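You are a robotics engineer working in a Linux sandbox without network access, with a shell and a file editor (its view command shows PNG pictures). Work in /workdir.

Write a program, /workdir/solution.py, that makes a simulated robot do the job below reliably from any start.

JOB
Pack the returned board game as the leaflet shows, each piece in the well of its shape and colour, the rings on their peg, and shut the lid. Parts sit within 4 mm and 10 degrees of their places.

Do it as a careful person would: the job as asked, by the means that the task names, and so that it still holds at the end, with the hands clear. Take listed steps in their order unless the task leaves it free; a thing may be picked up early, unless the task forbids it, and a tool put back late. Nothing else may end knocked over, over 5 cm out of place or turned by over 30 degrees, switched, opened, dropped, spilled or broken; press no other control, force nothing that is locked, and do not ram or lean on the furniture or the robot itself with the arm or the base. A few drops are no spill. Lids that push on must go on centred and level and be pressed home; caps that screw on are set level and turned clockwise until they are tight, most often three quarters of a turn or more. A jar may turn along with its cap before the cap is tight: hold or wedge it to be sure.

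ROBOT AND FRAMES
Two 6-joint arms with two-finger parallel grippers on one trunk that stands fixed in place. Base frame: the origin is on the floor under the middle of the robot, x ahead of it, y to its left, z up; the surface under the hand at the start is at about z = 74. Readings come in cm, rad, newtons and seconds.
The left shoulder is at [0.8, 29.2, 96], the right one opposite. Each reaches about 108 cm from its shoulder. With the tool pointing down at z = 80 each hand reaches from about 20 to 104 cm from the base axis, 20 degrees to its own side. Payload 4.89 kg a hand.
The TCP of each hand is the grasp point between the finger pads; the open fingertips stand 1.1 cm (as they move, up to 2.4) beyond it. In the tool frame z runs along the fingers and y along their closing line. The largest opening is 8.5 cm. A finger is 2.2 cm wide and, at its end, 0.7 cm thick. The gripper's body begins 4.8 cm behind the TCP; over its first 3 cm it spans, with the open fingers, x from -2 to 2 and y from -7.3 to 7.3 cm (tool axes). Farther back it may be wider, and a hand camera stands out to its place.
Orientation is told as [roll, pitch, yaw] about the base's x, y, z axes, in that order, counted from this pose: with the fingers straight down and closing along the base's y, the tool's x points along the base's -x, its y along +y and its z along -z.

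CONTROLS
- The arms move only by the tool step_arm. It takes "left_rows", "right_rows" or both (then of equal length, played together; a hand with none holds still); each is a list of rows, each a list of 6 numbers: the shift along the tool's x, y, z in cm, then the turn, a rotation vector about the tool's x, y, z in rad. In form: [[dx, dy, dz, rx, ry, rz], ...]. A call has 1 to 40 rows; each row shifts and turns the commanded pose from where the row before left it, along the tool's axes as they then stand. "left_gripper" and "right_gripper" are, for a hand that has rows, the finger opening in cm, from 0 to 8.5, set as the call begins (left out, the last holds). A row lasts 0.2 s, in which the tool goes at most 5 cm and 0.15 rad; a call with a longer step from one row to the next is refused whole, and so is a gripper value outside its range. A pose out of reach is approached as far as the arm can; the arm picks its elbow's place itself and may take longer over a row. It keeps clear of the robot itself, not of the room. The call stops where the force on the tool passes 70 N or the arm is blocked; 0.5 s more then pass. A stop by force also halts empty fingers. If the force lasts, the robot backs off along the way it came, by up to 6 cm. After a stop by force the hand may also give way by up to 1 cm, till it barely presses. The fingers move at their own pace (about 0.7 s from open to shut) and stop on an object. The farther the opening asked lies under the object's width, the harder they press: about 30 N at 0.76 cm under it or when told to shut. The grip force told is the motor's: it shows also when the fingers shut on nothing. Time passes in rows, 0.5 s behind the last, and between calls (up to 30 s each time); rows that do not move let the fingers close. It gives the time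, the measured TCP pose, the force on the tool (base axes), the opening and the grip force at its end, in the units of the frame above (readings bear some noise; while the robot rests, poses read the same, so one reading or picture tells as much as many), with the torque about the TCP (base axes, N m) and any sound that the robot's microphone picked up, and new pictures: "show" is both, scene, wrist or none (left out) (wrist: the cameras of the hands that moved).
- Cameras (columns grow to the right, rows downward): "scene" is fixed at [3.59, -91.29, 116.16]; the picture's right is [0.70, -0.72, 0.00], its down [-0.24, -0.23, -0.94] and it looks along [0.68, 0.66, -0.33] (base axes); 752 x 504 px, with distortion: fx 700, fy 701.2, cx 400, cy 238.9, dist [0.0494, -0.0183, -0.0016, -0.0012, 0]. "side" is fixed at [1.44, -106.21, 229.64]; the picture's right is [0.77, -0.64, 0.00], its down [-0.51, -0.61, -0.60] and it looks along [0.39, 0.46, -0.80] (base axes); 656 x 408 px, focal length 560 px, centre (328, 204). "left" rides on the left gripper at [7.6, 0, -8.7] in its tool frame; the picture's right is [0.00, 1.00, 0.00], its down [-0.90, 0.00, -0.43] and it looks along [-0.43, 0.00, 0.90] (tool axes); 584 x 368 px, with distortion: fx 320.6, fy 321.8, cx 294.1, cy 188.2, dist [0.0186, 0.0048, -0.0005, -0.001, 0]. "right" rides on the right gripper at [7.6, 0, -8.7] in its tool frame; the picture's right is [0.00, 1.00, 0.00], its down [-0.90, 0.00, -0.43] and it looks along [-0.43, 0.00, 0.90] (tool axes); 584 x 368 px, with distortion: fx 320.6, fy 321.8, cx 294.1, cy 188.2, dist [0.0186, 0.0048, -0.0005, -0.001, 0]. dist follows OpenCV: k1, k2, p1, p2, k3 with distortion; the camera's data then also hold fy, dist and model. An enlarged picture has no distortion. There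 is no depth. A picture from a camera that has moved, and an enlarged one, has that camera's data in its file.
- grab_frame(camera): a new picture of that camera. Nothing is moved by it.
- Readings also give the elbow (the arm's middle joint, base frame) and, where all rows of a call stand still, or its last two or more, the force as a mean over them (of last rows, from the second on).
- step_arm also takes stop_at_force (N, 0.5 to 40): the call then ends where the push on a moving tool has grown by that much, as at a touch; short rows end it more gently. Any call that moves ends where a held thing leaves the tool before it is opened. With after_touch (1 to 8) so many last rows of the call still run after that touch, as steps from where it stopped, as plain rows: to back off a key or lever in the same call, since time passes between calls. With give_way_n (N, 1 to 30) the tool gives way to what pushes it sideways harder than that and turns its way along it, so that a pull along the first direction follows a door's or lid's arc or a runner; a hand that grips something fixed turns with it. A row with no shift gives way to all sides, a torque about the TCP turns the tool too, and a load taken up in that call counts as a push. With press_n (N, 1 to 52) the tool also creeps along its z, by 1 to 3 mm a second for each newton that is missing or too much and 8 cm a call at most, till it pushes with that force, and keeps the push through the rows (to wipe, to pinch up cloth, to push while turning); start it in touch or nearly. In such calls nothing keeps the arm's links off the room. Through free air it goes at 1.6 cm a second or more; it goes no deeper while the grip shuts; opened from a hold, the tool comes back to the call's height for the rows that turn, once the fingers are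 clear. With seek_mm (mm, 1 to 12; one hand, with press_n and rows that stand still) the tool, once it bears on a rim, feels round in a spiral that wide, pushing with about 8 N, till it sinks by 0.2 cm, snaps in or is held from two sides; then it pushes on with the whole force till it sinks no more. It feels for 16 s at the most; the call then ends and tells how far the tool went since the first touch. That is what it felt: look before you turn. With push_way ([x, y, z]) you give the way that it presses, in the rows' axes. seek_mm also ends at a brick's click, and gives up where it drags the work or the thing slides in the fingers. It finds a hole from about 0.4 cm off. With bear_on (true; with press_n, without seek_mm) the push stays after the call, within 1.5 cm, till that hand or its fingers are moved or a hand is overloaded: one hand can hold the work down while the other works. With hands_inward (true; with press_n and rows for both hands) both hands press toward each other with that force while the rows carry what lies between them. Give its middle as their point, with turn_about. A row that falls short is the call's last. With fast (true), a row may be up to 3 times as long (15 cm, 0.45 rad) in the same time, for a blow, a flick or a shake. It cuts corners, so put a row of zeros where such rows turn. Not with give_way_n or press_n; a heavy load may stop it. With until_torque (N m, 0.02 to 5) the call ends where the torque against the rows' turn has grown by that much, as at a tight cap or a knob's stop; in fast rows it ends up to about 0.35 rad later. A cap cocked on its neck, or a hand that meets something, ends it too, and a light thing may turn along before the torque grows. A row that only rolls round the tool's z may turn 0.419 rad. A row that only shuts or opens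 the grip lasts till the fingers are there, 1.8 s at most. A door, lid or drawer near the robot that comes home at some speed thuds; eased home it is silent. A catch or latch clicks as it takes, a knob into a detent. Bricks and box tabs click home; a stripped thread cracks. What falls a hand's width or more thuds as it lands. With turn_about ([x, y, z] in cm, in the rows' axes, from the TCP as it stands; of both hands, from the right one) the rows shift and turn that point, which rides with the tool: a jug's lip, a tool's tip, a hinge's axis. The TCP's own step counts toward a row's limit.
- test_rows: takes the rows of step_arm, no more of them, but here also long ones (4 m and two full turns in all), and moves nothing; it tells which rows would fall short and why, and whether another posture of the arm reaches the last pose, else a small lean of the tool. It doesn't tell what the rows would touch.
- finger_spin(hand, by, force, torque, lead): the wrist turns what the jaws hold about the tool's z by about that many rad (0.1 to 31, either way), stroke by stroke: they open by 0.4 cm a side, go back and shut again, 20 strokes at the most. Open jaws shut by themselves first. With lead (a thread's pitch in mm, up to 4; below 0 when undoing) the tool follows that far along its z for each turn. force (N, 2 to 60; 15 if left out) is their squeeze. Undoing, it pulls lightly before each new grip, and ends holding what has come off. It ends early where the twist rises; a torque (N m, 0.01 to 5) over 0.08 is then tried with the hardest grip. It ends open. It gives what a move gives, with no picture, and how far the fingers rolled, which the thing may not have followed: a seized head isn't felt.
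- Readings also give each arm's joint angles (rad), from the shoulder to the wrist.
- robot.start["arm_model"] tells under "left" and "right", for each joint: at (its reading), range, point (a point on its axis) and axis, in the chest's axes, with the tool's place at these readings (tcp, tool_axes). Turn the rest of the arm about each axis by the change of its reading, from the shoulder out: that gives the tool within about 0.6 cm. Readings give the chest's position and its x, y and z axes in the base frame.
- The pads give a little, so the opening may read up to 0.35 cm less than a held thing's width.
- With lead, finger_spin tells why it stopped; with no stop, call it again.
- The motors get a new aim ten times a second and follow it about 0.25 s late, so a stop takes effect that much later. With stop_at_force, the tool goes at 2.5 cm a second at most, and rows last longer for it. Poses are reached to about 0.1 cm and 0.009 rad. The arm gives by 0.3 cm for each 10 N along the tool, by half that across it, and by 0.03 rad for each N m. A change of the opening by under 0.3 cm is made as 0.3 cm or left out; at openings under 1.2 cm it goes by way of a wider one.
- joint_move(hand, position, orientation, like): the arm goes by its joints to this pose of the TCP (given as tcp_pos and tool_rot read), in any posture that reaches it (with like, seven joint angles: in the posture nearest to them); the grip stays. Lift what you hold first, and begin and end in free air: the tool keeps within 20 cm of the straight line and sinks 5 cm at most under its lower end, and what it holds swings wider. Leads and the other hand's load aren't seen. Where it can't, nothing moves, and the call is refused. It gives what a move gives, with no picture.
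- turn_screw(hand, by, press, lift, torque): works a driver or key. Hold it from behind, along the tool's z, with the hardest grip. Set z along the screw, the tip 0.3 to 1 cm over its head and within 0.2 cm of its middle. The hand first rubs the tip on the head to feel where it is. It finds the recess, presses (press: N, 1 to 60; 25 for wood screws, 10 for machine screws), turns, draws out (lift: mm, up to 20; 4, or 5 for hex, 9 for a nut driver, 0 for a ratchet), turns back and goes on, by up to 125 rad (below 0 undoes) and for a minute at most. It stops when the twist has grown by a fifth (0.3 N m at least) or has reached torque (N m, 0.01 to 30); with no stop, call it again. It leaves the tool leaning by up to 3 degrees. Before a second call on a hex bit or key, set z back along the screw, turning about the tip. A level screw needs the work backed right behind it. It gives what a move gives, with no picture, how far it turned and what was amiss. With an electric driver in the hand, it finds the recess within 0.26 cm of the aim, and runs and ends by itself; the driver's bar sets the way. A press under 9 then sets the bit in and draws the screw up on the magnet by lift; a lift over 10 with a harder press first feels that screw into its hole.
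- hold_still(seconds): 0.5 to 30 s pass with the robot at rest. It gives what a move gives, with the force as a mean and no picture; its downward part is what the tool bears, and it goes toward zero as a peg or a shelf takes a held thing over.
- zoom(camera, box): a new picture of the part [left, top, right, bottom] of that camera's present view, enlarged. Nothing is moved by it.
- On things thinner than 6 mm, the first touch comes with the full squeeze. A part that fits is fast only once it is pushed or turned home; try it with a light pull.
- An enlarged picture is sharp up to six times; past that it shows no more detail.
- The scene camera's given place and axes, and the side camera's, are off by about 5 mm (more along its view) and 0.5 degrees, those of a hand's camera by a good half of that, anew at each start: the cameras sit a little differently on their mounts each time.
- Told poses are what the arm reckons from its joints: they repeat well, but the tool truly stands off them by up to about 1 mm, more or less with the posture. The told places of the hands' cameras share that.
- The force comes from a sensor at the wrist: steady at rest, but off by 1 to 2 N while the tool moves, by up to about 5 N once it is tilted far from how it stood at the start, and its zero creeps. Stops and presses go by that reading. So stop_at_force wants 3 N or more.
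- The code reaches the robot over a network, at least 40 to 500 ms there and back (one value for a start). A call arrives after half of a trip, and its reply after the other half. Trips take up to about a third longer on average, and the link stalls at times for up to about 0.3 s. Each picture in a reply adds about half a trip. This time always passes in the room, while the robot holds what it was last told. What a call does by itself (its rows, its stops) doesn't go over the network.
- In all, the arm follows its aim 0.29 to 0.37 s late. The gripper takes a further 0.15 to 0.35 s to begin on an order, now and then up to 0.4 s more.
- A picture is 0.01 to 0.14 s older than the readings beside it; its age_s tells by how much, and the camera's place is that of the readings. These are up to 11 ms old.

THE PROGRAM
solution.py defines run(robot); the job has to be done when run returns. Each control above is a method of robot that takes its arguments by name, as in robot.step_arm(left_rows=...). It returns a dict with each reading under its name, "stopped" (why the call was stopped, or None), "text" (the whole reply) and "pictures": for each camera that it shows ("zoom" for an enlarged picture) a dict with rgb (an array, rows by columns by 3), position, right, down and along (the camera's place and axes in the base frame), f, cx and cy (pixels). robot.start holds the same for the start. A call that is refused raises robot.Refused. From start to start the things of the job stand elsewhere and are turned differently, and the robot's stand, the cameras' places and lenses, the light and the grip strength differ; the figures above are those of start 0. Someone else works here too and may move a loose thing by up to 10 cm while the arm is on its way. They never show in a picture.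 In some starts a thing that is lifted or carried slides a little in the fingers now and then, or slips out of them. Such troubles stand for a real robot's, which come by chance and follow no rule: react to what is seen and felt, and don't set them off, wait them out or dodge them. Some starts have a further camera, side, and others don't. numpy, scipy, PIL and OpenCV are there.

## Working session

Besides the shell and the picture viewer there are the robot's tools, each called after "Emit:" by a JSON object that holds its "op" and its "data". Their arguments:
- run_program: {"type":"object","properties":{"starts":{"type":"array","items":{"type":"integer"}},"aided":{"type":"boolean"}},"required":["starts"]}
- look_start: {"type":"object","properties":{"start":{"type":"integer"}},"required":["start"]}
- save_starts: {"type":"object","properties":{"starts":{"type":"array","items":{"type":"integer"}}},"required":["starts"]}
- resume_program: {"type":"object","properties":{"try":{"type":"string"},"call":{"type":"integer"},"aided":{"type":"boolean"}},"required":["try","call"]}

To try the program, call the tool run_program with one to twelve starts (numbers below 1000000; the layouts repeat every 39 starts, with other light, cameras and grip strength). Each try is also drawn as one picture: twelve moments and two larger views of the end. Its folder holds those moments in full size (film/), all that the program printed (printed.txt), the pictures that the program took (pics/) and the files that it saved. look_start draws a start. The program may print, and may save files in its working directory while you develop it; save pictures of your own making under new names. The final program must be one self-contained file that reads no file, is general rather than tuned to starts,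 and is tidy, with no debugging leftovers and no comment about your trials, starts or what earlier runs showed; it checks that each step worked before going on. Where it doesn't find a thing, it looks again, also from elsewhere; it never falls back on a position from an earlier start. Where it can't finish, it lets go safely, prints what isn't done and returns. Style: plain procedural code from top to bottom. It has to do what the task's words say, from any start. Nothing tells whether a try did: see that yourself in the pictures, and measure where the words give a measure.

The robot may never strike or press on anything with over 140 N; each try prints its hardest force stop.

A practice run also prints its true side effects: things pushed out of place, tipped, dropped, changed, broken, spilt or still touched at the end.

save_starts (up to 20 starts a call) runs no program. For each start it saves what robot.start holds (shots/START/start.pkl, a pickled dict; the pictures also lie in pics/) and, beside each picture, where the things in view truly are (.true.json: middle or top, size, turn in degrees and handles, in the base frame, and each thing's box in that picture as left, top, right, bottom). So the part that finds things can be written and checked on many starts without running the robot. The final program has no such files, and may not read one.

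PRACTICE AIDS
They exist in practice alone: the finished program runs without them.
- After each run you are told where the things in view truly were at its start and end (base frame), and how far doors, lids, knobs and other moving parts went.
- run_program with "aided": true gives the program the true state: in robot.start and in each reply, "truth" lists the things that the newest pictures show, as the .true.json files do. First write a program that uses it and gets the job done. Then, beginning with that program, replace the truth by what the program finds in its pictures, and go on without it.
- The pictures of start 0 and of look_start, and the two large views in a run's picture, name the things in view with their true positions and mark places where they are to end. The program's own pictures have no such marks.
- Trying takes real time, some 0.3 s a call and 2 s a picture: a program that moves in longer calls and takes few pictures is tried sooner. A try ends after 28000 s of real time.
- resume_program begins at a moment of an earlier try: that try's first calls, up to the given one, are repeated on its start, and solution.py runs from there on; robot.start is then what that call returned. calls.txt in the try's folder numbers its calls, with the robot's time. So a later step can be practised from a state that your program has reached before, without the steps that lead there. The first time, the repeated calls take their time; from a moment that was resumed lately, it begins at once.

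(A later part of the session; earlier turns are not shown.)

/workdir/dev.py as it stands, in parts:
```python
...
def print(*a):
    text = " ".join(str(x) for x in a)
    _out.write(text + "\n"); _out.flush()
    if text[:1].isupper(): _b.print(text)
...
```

View /workdir/v/a.png

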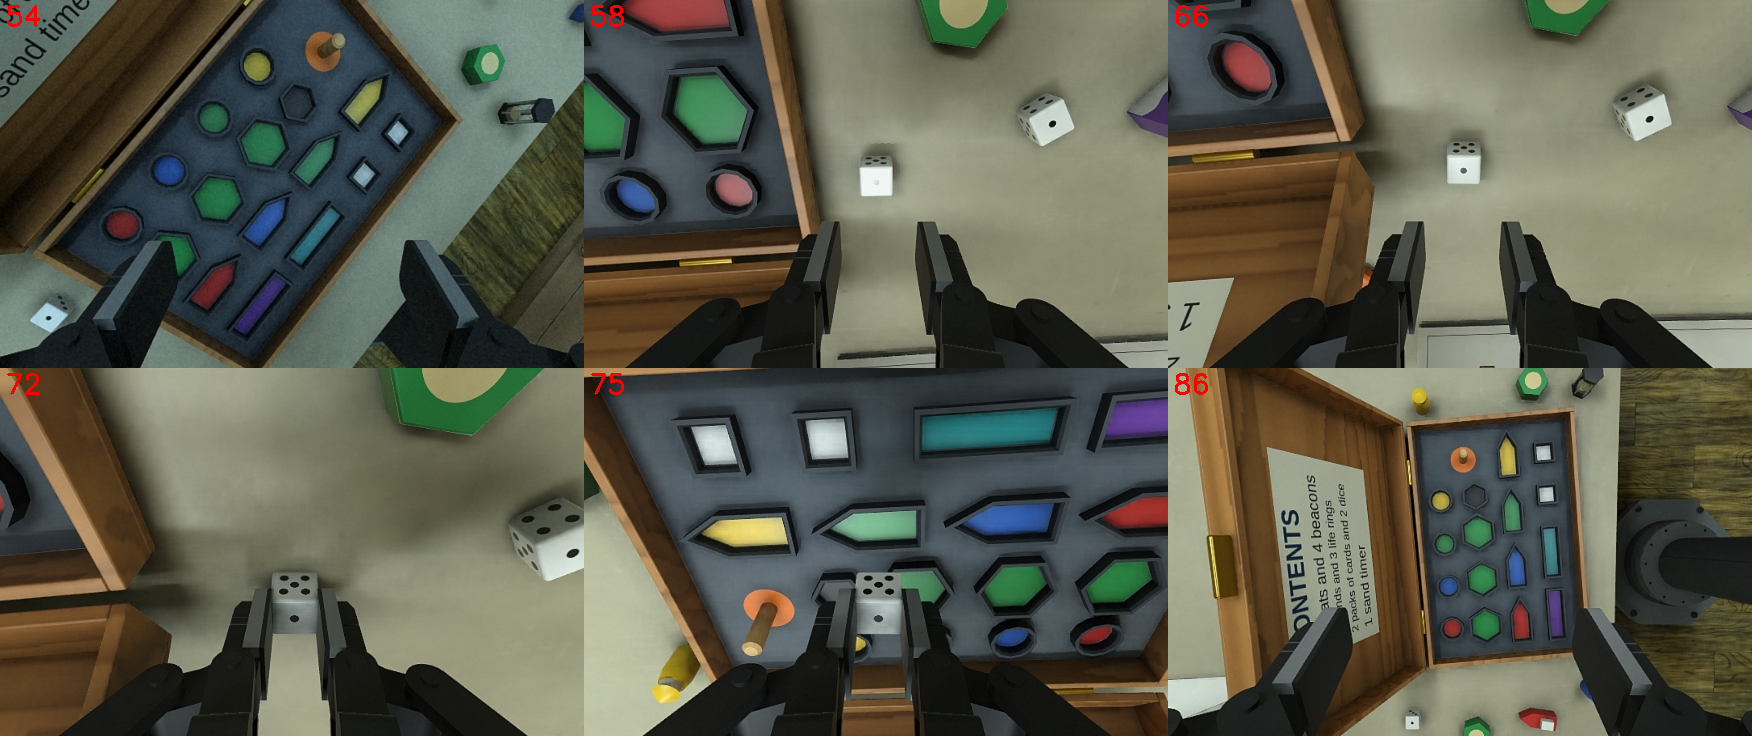

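```bash
cd /workdir && cat runs/041_start124/pics/058_left.json | head -c 900; echo; ls runs/041_start124/pics | sed -n 9,50p | grep png | tr '\n' ' '; tail -3 runs/041_start124/calls.txt; awk '{print $4}' runs/041_start124/calls.txt | sort | uniq -c; cat mk.sh; cat dev.py; cat src/p3.py | sed -n 1,400p | grep -n "def go\b" -A45
```

```text
{"position": [72.16, 16.12, 92.43], "right": [0.0541, 0.9986, 0.0023], "down": [0.8992, -0.0497, 0.4349], "along": [0.4343, -0.0214, -0.9005], "f": 320.6, "cx": 294.1, "cy": 188.2, "fy": 321.8, "dist": [0.0186, 0.0048, -0.0005, -0.001, 0], "model": "radial", "age_s": 0.02}
006_left.png 009_left.png 011_left.png 014_left.png 019_right.png 022_right.png 024_right.png 027_right.png 032_left.png 037_left.png 042_left.png 048_right.png 050_right.png 054_right.png 058_left.png 066_left.png 072_left.png 075_left.png 078_left.png 086_left.png 090_right.png 574 1474.0 s step_arm
575 1481.1 s step_arm
576 1482.5 s step_arm
    576 step_arm
#!/bin/bash
cd /workdir; ./build.sh src/p4*.py src/p5.py src/p6.py src/p7.py src/p8.py src/p8b.py src/p9.py


# ---- development recorder
import pickle as _pickle, traceback as _tb, time as _time, builtins as _b
_run = run
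BUDGET = 1000
_out = open("dev.txt", "w")
def print(*a):
    text = " ".join(str(x) for x in a)
    _out.write(text + "\n"); _out.flush()
    if text[:1].isupper(): _b.print(text)
class _Recorder:
    def __init__(s, robot): s._r = robot; s.start = robot.start; s.Refused = robot.Refused; s.t0 = _time.time(); s.log = []; s.states = {}
    def __getattr__(s, name):
        f = getattr(s._r, name)
        def call(**k):
            if len(s.log) > BUDGET or _time.time() - s.t0 > BUDGET * 2.6: raise RuntimeError("budget")
            r = f(**k); q = dict(r)
            if "heard" in r["text"]: _out.write(f"  <call {len(s.log)}: {[x for x in r['text'].splitlines() if 'heard' in x]}>\n")
            if r.get("stopped") and "as much as was asked" not in r["stopped"]: _out.write(f"  <call {len(s.log)}: {r['stopped'][:90]}>\n")
            if q.get("pictures"):
                q["pictures"] = {c: {a: (cv2.imencode(".png", b)[1] if a == "rgb" else b) for a, b in p.items()} for c, p in q["pictures"].items()}
                _out.write(f"  [picture at call {len(s.log)}, t {r.get('time_s')}]\n")
                s.states[len(s.log)] = _pickle.dumps({a: b for a, b in state.items() if a not in ("robot", "reading", "fits")})
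            s.log.append((name, k, q)); return r
        return call
def run(robot):
    r = _Recorder(robot); t = _time.time()
    try: _run(r)
    except Exception: print("CRASH", "budget" if "budget" in _tb.format_exc()[-30:] else _tb.format_exc()[-700:])
    print("Took", round(_time.time() - t), "s real,", len(r.log), "calls")
    _pickle.dump((robot.start, r.log), open("log.pkl", "wb")); _pickle.dump(r.states, open("states.pkl", "wb"))

DROP = DROPS
_deliver, _dropped = deliver, set()
def deliver(plan, place):
    rng = np.random.default_rng(int(state["case"][0, 3] * 1000) + len(state["robot"].log))
    hand = plan["hand"]; piece = state["load"][hand]
    if id(place) not in _dropped and sits_in(place, plan["goal"]) and holding(hand):
        _dropped.add(id(place))
        if rng.random() < DROP * {"beacon": 2, "ring": 1.2, "boat": 0.8}.get(piece["kind"], 0.3):
            for _ in range(8):
                goal = shifted(raised(piece, plan["goal"]) @ piece["grasp"], (*rng.normal(size=2) * 2.5, 0))
                if over_case(goal[:3, 3]) and clearance(hand, goal[None], 4.0, obstacles(hand, piece))[0] > 0.5:
                    go(hand, goal); print("   TESTDROP"); set_fingers(hand, plan["width"] + 1.0); break
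    return _deliver(plan, place)

COCK = COCKS
_insert, _check_seat, _cocked = insert, check_seat, {}
def insert(hand, seat, attempt):
    piece = state["load"][hand]
    rng = np.random.default_rng(int(state["case"][0, 3] * 1000) + len(state["robot"].log))
    key = tuple(seat[:3, 3].round(1))
    if COCK and key not in _cocked and piece["kind"] != "ring":
        _cocked[key] = rng.random() < (0.6 if piece["kind"] == "die" else 0.2)
        if _cocked[key]:
            a = rng.uniform(0, 6.28); off = rng.uniform(0.3, 0.6) * np.array([np.cos(a), np.sin(a)])
            for h, step in ((2.0, 0.5), (0.0, 0.15)):
                feel(hand, shifted(state["case"] @ seat, (*off, h)) @ piece["grasp"], step, 4)
            print("   TESTCOCK", off.round(2), (inv(state["case"] @ seat) @ piece["pose"])[:3, 3].round(2))
            return 9 if COCK == 2 or rng.random() < 0.7 else -1
    return _insert(hand, seat, attempt)
def check_seat(piece, views):
    if COCK != 2: return _check_seat(piece, views)
if COCK == 2: shut_lid = lambda: True
231:def go(hand, goal, opening=None):
232-    """Go to the goal round all obstacles, with the other arm out of the way. Tells whether it got there."""
233-    mate = other(hand)
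234-    if apart(tool(mate), station(mate))[0] > 2 and not travel(
235-            mate, home(mate), things() + case_bodies(TRAY) + lid_bodies() + arm_bodies(hand, tool(hand), WIDEST)):
236-        return False
237-    return travel(hand, goal, obstacles(hand, state["load"][hand]), opening)
238-
239-
240-def travel(hand, goal, bodies, opening=None):
241-    width, load = max(opening_of(hand), round(opening or 0, 1)), state["load"][hand]
242-    corners = apply(inv(tool(hand)), body_of(load)["corners"]) if load else ()
243-    way = route(hand, tool(hand), goal, width, bodies, corners)
244-    return way is not None and all(glide(hand, T, opening=opening) for T in way) and apart(tool(hand), goal)[0] < 1
245-
246-
```

```bash
cd /workdir && cat build.sh; BUDGET=80 ./mk.sh && tail -c 300 solution.py; sed -n 30,52p runs/041_start124/calls.txt | tr '\n' ';'
```

```text
#!/bin/bash
# joins the parts and the recorder; DROPS = share of test drops
cd /workdir; cat src/p1.py src/p2.py src/p3.py "$@" dev.py | sed "s/DROP = DROPS/DROP = ${DROPS:-0}/; s/COCK = COCKS/COCK = ${COCK:-0}/; s/^BUDGET = 1000/BUDGET = ${BUDGET:-1000}/" > solution.py; python3 -m py_compile solution.py
, off.round(2), (inv(state["case"] @ seat) @ piece["pose"])[:3, 3].round(2))
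            return 9 if COCK == 2 or rng.random() < 0.7 else -1
    return _insert(hand, seat, attempt)
def check_seat(piece, views):
    if COCK != 2: return _check_seat(piece, views)
if COCK == 2: shut_lid = lambda: True
30 115.1 s step_arm;31 118.0 s step_arm;32 124.6 s step_arm;33 125.6 s step_arm;34 130.0 s step_arm;35 131.0 s step_arm;36 139.9 s step_arm;37 144.0 s step_arm;38 145.0 s step_arm;39 159.8 s step_arm;40 166.4 s step_arm;41 167.4 s step_arm;42 169.0 s step_arm;43 172.0 s step_arm;44 173.7 s step_arm;45 175.5 s step_arm;46 178.0 s step_arm;47 178.9 s step_arm;48 180.6 s step_arm;49 183.4 s step_arm;50 185.5 s step_arm;51 187.7 s step_arm;52 188.7 s step_arm;
```

Emit:
{"op": "run_program", "data": {"starts": [124], "aided": true}}

```text
start 124: the program ran to its end; ended at 261 s after 80 calls; force stops 0; side effects: none; picture: runs/042_start124/film.png
truly, at the start (base frame, cm): wooden game case middle [73.1, -5.1, 76.2], turned -89.0 degrees; purple card pack middle [75.2, 32.9, 76.1], turned 137.0 degrees; teal card pack middle [67.9, -51.3, 76.1], turned -28.0 degrees; white die middle [79.8, 15.7, 74.9], turned 88.0 degrees; white die middle [76.9, 25.1, 74.9], turned -149.0 degrees; red boat middle [62.4, 17.9, 75.3], turned -8.0 degrees; blue boat middle [57.3, -43.6, 75.3], turned 63.0 degrees; green boat middle [62.9, 26.0, 75.3], turned 123.0 degrees; yellow boat middle [76.3, -43.7, 75.3], turned 164.0 degrees; island tile middle [71.1, 20.1, 74.9], turned 20.0 degrees; island tile middle [63.6, -28.7, 74.9], turned -126.0 degrees; island tile middle [78.8, 42.4, 74.9], turned -92.0 degrees; life ring middle [55.5, 36.4, 74.5], turned 128.0 degrees; life ring middle [90.8, 7.1, 74.5], turned 1.0 degrees; life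 ring middle [92.9, -20.0, 74.5], turned -172.0 degrees; sand timer middle [56.6, -28.4, 76.2], turned 99.0 degrees
truly, at the end (base frame, cm): wooden game case middle [73.1, -5.1, 76.2], turned -89.0 degrees; purple card pack middle [75.2, 32.9, 76.1], turned 137.0 degrees; teal card pack middle [67.9, -51.3, 76.1], turned -28.0 degrees; white die middle [66.1, -16.8, 75.5], turned 91.0 degrees; white die middle [66.0, -11.1, 75.5], turned -179.0 degrees; red boat middle [62.4, 17.9, 75.3], turned -8.0 degrees; blue boat middle [57.3, -43.6, 75.3], turned 63.0 degrees; green boat middle [62.9, 26.0, 75.3], turned 123.0 degrees; yellow boat middle [76.3, -43.7, 75.3], turned 164.0 degrees; island tile middle [71.1, 20.1, 74.9], turned 20.0 degrees; island tile middle [63.6, -28.7, 74.9], turned -126.0 degrees; island tile middle [78.8, 42.4, 74.9], turned -92.0 degrees; life ring middle [55.5, 36.4, 74.5], turned 128.0 degrees; life ring middle [90.8, 7.1, 74.5], turned 1.0 degrees; life ring middle [92.9, -20.0, 74.5], turned -172.0 degrees; sand timer middle [56.6, -28.4, 76.2], turned 99.0 degrees
CRASH budget
Took 210 s real, 80 calls
```

```bash
cd /workdir && grep -v "   case " runs/042_start124/dev.txt | sed -n 12,50p; cat > solution.py <<'EOF'
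def run(robot):
    r = robot.start
    print(r.get("time_s"), r.get("stopped"), r["left_tcp_pos"], r["left_tool_rot"], r["left_wrist_force"], r["left_opening"], r["left_gripper_force"], r["right_tcp_pos"])
    print([x for x in r.get("text", "").splitlines() if "heard" in x])
EOF
```

```text
  [picture at call 28, t 104.4]
calibrated left 7 [ 7.69 -0.03 -8.74]
  [picture at call 32, t 126.3]
  [picture at call 35, t 141.9]
  [picture at call 38, t 159.6]
calibrated right 7 [ 7.67  0.19 -8.58]
17 pieces
white die 159.6
  [picture at call 42, t 181.9]
   fit 0.9 True 0.0
   take left [77.  25.2] 0.82 0.11 0.03 0 1.0
  [picture at call 47, t 191.4]
   grip 0.86 [-0.01  0.   -0.  ]
  [picture at call 50, t 199.5]
   load 0.94 [-0. -0. -0.] [-0.  0. -0.]
  [picture at call 53, t 204.3]
   load 0.87 1.11 [-0.01  0.    0.11] [ 0.   -0.02 -0.  ]
   entry [ 0.02 -0.06  1.06]
   down stopped in row 12 [-0.03 -0.05 -0.07] 0.11
  [picture at call 59, t 216.0]
   seated 1.05 0.76 [-0.06 -0.06] die
white die 216.0
  [picture at call 61, t 221.3]
   fit 0.89 True 0.0
   take left [79.8 15.6] 0.81 0.04 0.09 0 0.8
  [picture at call 66, t 231.0]
   grip 0.71 [ 0. -0.  0.]
  [picture at call 69, t 238.9]
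   load 0.9 [ 0. -0.  0.] [ 0. -0. -0.]
  [picture at call 72, t 243.7]
   load 0.87 1.07 [-0.   -0.    0.06] [ 0.   -0.01 -0.  ]
   entry [-0.02 -0.04  1.09]
   down stopped in row 11 [-0.03 -0.04 -0.04] 0.06
  [picture at call 78, t 254.8]
   seated 1.05 0.92 [-0.05 -0.06] die
purple card pack 254.8
CRASH budget
Took 210 s real, 80 calls
```

Emit:
{"op": "resume_program", "data": {"try": "041_start124", "call": 42}}

```text
start 124: the program ran to its end; ended at 169 s after 0 calls; force stops 0; side effects: none; picture: runs/043_start124/film.png
truly, at the start (base frame, cm): wooden game case middle [73.1, -5.1, 76.2], turned -89.0 degrees; purple card pack middle [75.2, 32.9, 76.1], turned 137.0 degrees; teal card pack middle [67.9, -51.3, 76.1], turned -28.0 degrees; white die middle [79.8, 15.7, 74.9], turned 88.0 degrees; white die middle [76.9, 25.1, 74.9], turned -149.0 degrees; red boat middle [62.4, 17.9, 75.3], turned -8.0 degrees; blue boat middle [57.3, -43.6, 75.3], turned 63.0 degrees; green boat middle [62.9, 26.0, 75.3], turned 123.0 degrees; yellow boat middle [76.3, -43.7, 75.3], turned 164.0 degrees; island tile middle [71.1, 20.1, 74.9], turned 20.0 degrees; island tile middle [63.6, -28.7, 74.9], turned -126.0 degrees; island tile middle [78.8, 42.4, 74.9], turned -92.0 degrees; life ring middle [55.5, 36.4, 74.5], turned 128.0 degrees; life ring middle [90.8, 7.1, 74.5], turned 1.0 degrees; life ring middle [92.9, -20.0, 74.5], turned -172.0 degrees; sand timer middle [56.6, -28.4, 76.2], turned 99.0 degrees
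truly, at the end (base frame, cm): wooden game case middle [73.1, -5.1, 76.2], turned -89.0 degrees; purple card pack middle [75.2, 32.9, 76.1], turned 137.0 degrees; teal card pack middle [67.9, -51.3, 76.1], turned -28.0 degrees; white die middle [79.8, 15.7, 74.9], turned 88.0 degrees; white die middle [76.9, 25.1, 74.9], turned -149.0 degrees; red boat middle [62.4, 17.9, 75.3], turned -8.0 degrees; blue boat middle [57.3, -43.6, 75.3], turned 63.0 degrees; green boat middle [62.9, 26.0, 75.3], turned 123.0 degrees; yellow boat middle [76.3, -43.7, 75.3], turned 164.0 degrees; island tile middle [71.1, 20.1, 74.9], turned 20.0 degrees; island tile middle [63.6, -28.7, 74.9], turned -126.0 degrees; island tile middle [78.8, 42.4, 74.9], turned -92.0 degrees; life ring middle [55.5, 36.4, 74.5], turned 128.0 degrees; life ring middle [90.8, 7.1, 74.5], turned 1.0 degrees; life ring middle [92.9, -20.0, 74.5], turned -172.0 degrees; sand timer middle [56.6, -28.4, 76.2], turned 99.0 degrees
169.0 None [79.83, 15.67, 83.69] [-0.006, 0.005, -0.025] [-0.6, 0.5, -0.8] 3.11 0.1 [40.15, -52.13, 106.14]
[]
```

Emit:
{"op": "resume_program", "data": {"try": "041_start124", "call": 43}}

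```text
start 124: the program ran to its end; ended at 172 s after 0 calls; force stops 0; side effects: game lid is still touched; picture: runs/044_start124/film.png
truly, at the start (base frame, cm): wooden game case middle [73.1, -5.1, 76.2], turned -89.0 degrees; purple card pack middle [75.2, 32.9, 76.1], turned 137.0 degrees; teal card pack middle [67.9, -51.3, 76.1], turned -28.0 degrees; white die middle [79.8, 15.7, 74.9], turned 88.0 degrees; white die middle [76.9, 25.1, 74.9], turned -149.0 degrees; red boat middle [62.4, 17.9, 75.3], turned -8.0 degrees; blue boat middle [57.3, -43.6, 75.3], turned 63.0 degrees; green boat middle [62.9, 26.0, 75.3], turned 123.0 degrees; yellow boat middle [76.3, -43.7, 75.3], turned 164.0 degrees; island tile middle [71.1, 20.1, 74.9], turned 20.0 degrees; island tile middle [63.6, -28.7, 74.9], turned -126.0 degrees; island tile middle [78.8, 42.4, 74.9], turned -92.0 degrees; life ring middle [55.5, 36.4, 74.5], turned 128.0 degrees; life ring middle [90.8, 7.1, 74.5], turned 1.0 degrees; life ring middle [92.9, -20.0, 74.5], turned -172.0 degrees; sand timer middle [56.6, -28.4, 76.2], turned 99.0 degrees
truly, at the end (base frame, cm): wooden game case middle [68.0, -7.4, 76.2], turned -85.0 degrees; purple card pack middle [75.2, 32.9, 76.1], turned 137.0 degrees; teal card pack middle [67.9, -51.3, 76.1], turned -28.0 degrees; white die middle [79.8, 15.7, 74.9], turned 88.0 degrees; white die middle [76.9, 25.1, 74.9], turned -149.0 degrees; red boat middle [62.4, 17.9, 75.3], turned -8.0 degrees; blue boat middle [57.3, -43.6, 75.3], turned 63.0 degrees; green boat middle [62.9, 26.0, 75.3], turned 123.0 degrees; yellow boat middle [76.3, -43.7, 75.3], turned 164.0 degrees; island tile middle [71.1, 20.1, 74.9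], turned 20.0 degrees; island tile middle [63.6, -28.7, 74.9], turned -126.0 degrees; island tile middle [78.8, 42.4, 74.9], turned -92.0 degrees; life ring middle [55.5, 36.4, 74.5], turned 128.0 degrees; life ring middle [90.8, 7.1, 74.5], turned 1.0 degrees; life ring middle [92.9, -20.0, 74.5], turned -172.0 degrees; sand timer middle [56.6, -28.4, 76.2], turned 99.0 degrees
172.0 stopped in row 9 (left hand): the force on the tool changed by as much as was asked; the commanded pose now lies on the row's line, as far along as the tool got [79.73, 15.72, 79.24] [0.0, -0.005, -0.018] [-1.0, 1.2, -0.8] 3.11 0.1 [40.15, -52.13, 106.14]
[]
```

Emit:
{"op": "resume_program", "data": {"try": "041_start124", "call": 45}}

```text
start 124: the program ran to its end; ended at 176 s after 0 calls; force stops 0; side effects: none; picture: runs/045_start124/film.png
truly, at the start (base frame, cm): wooden game case middle [73.1, -5.1, 76.2], turned -89.0 degrees; purple card pack middle [75.2, 32.9, 76.1], turned 137.0 degrees; teal card pack middle [67.9, -51.3, 76.1], turned -28.0 degrees; white die middle [79.8, 15.7, 74.9], turned 88.0 degrees; white die middle [76.9, 25.1, 74.9], turned -149.0 degrees; red boat middle [62.4, 17.9, 75.3], turned -8.0 degrees; blue boat middle [57.3, -43.6, 75.3], turned 63.0 degrees; green boat middle [62.9, 26.0, 75.3], turned 123.0 degrees; yellow boat middle [76.3, -43.7, 75.3], turned 164.0 degrees; island tile middle [71.1, 20.1, 74.9], turned 20.0 degrees; island tile middle [63.6, -28.7, 74.9], turned -126.0 degrees; island tile middle [78.8, 42.4, 74.9], turned -92.0 degrees; life ring middle [55.5, 36.4, 74.5], turned 128.0 degrees; life ring middle [90.8, 7.1, 74.5], turned 1.0 degrees; life ring middle [92.9, -20.0, 74.5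], turned -172.0 degrees; sand timer middle [56.6, -28.4, 76.2], turned 99.0 degrees
truly, at the end (base frame, cm): wooden game case middle [68.0, -7.4, 76.2], turned -85.0 degrees; purple card pack middle [75.2, 32.9, 76.1], turned 137.0 degrees; teal card pack middle [67.9, -51.3, 76.1], turned -28.0 degrees; white die middle [79.8, 15.7, 74.9], turned 88.0 degrees; white die middle [76.9, 25.1, 74.9], turned -149.0 degrees; red boat middle [62.4, 17.9, 75.3], turned -8.0 degrees; blue boat middle [57.3, -43.6, 75.3], turned 63.0 degrees; green boat middle [62.9, 26.0, 75.3], turned 123.0 degrees; yellow boat middle [76.3, -43.7, 75.3], turned 164.0 degrees; island tile middle [71.1, 20.1, 74.9], turned 20.0 degrees; island tile middle [63.6, -28.7, 74.9], turned -126.0 degrees; island tile middle [78.8, 42.4, 74.9], turned -92.0 degrees; life ring middle [55.5, 36.4, 74.5], turned 128.0 degrees; life ring middle [90.8, 7.1, 74.5], turned 1.0 degrees; life ring middle [92.9, -20.0, 74.5], turned -172.0 degrees; sand timer middle [56.6, -28.4, 76.2], turned 99.0 degrees
175.5 None [79.74, 15.61, 83.71] [0.003, 0.002, -0.018] [-0.2, 0.6, -1.2] 3.11 0.1 [40.15, -52.13, 106.14]
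[]
```

```bash
cd /workdir && cp solution.py probe.py && cp final_041.py solution.py
```

```text
(no output)
```

```bash
cd /workdir && cmp solution.py final_041.py && cmp solution.py runs/041_start130/solution.py && echo "solution.py is the tested final build"; python3 lint.py solution.py; sed -n 1,40p solution.py
```

```text
solution.py is the tested final build
UNDEFINED play_rows refusal
2287 lines
"""Pack the board game in the leaflet's order and shut the lid.

Lengths are in cm. A pose is a 4 x 4 matrix. The case's frame lies in the middle of its underside,
with x along the hinge and y toward it; a piece's frame lies in the middle of its foot.
"""
import functools
import itertools

import cv2
import numpy as np
from numpy.linalg import inv, norm
from scipy.ndimage import uniform_filter
from scipy.sparse.csgraph import dijkstra
from scipy.spatial import ConvexHull
from scipy.spatial.transform import Rotation


# ---------------------------------------------------------------- geometry

HANDS = ("left", "right")
UP = np.array([0.0, 0.0, 1.0])
TABLE = 74.0


def pose(place=(0, 0, 0), turn=(0, 0, 0)):
    T = np.eye(4)
    T[:3, :3] = Rotation.from_rotvec(turn).as_matrix()
    T[:3, 3] = place
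    return T


def frame(y, z, place):
    T = np.eye(4)
    T[:3] = np.stack([np.cross(y, z), y, z, place], 1)
    return T


def shifted(T, by):
    return pose(by) @ T
```

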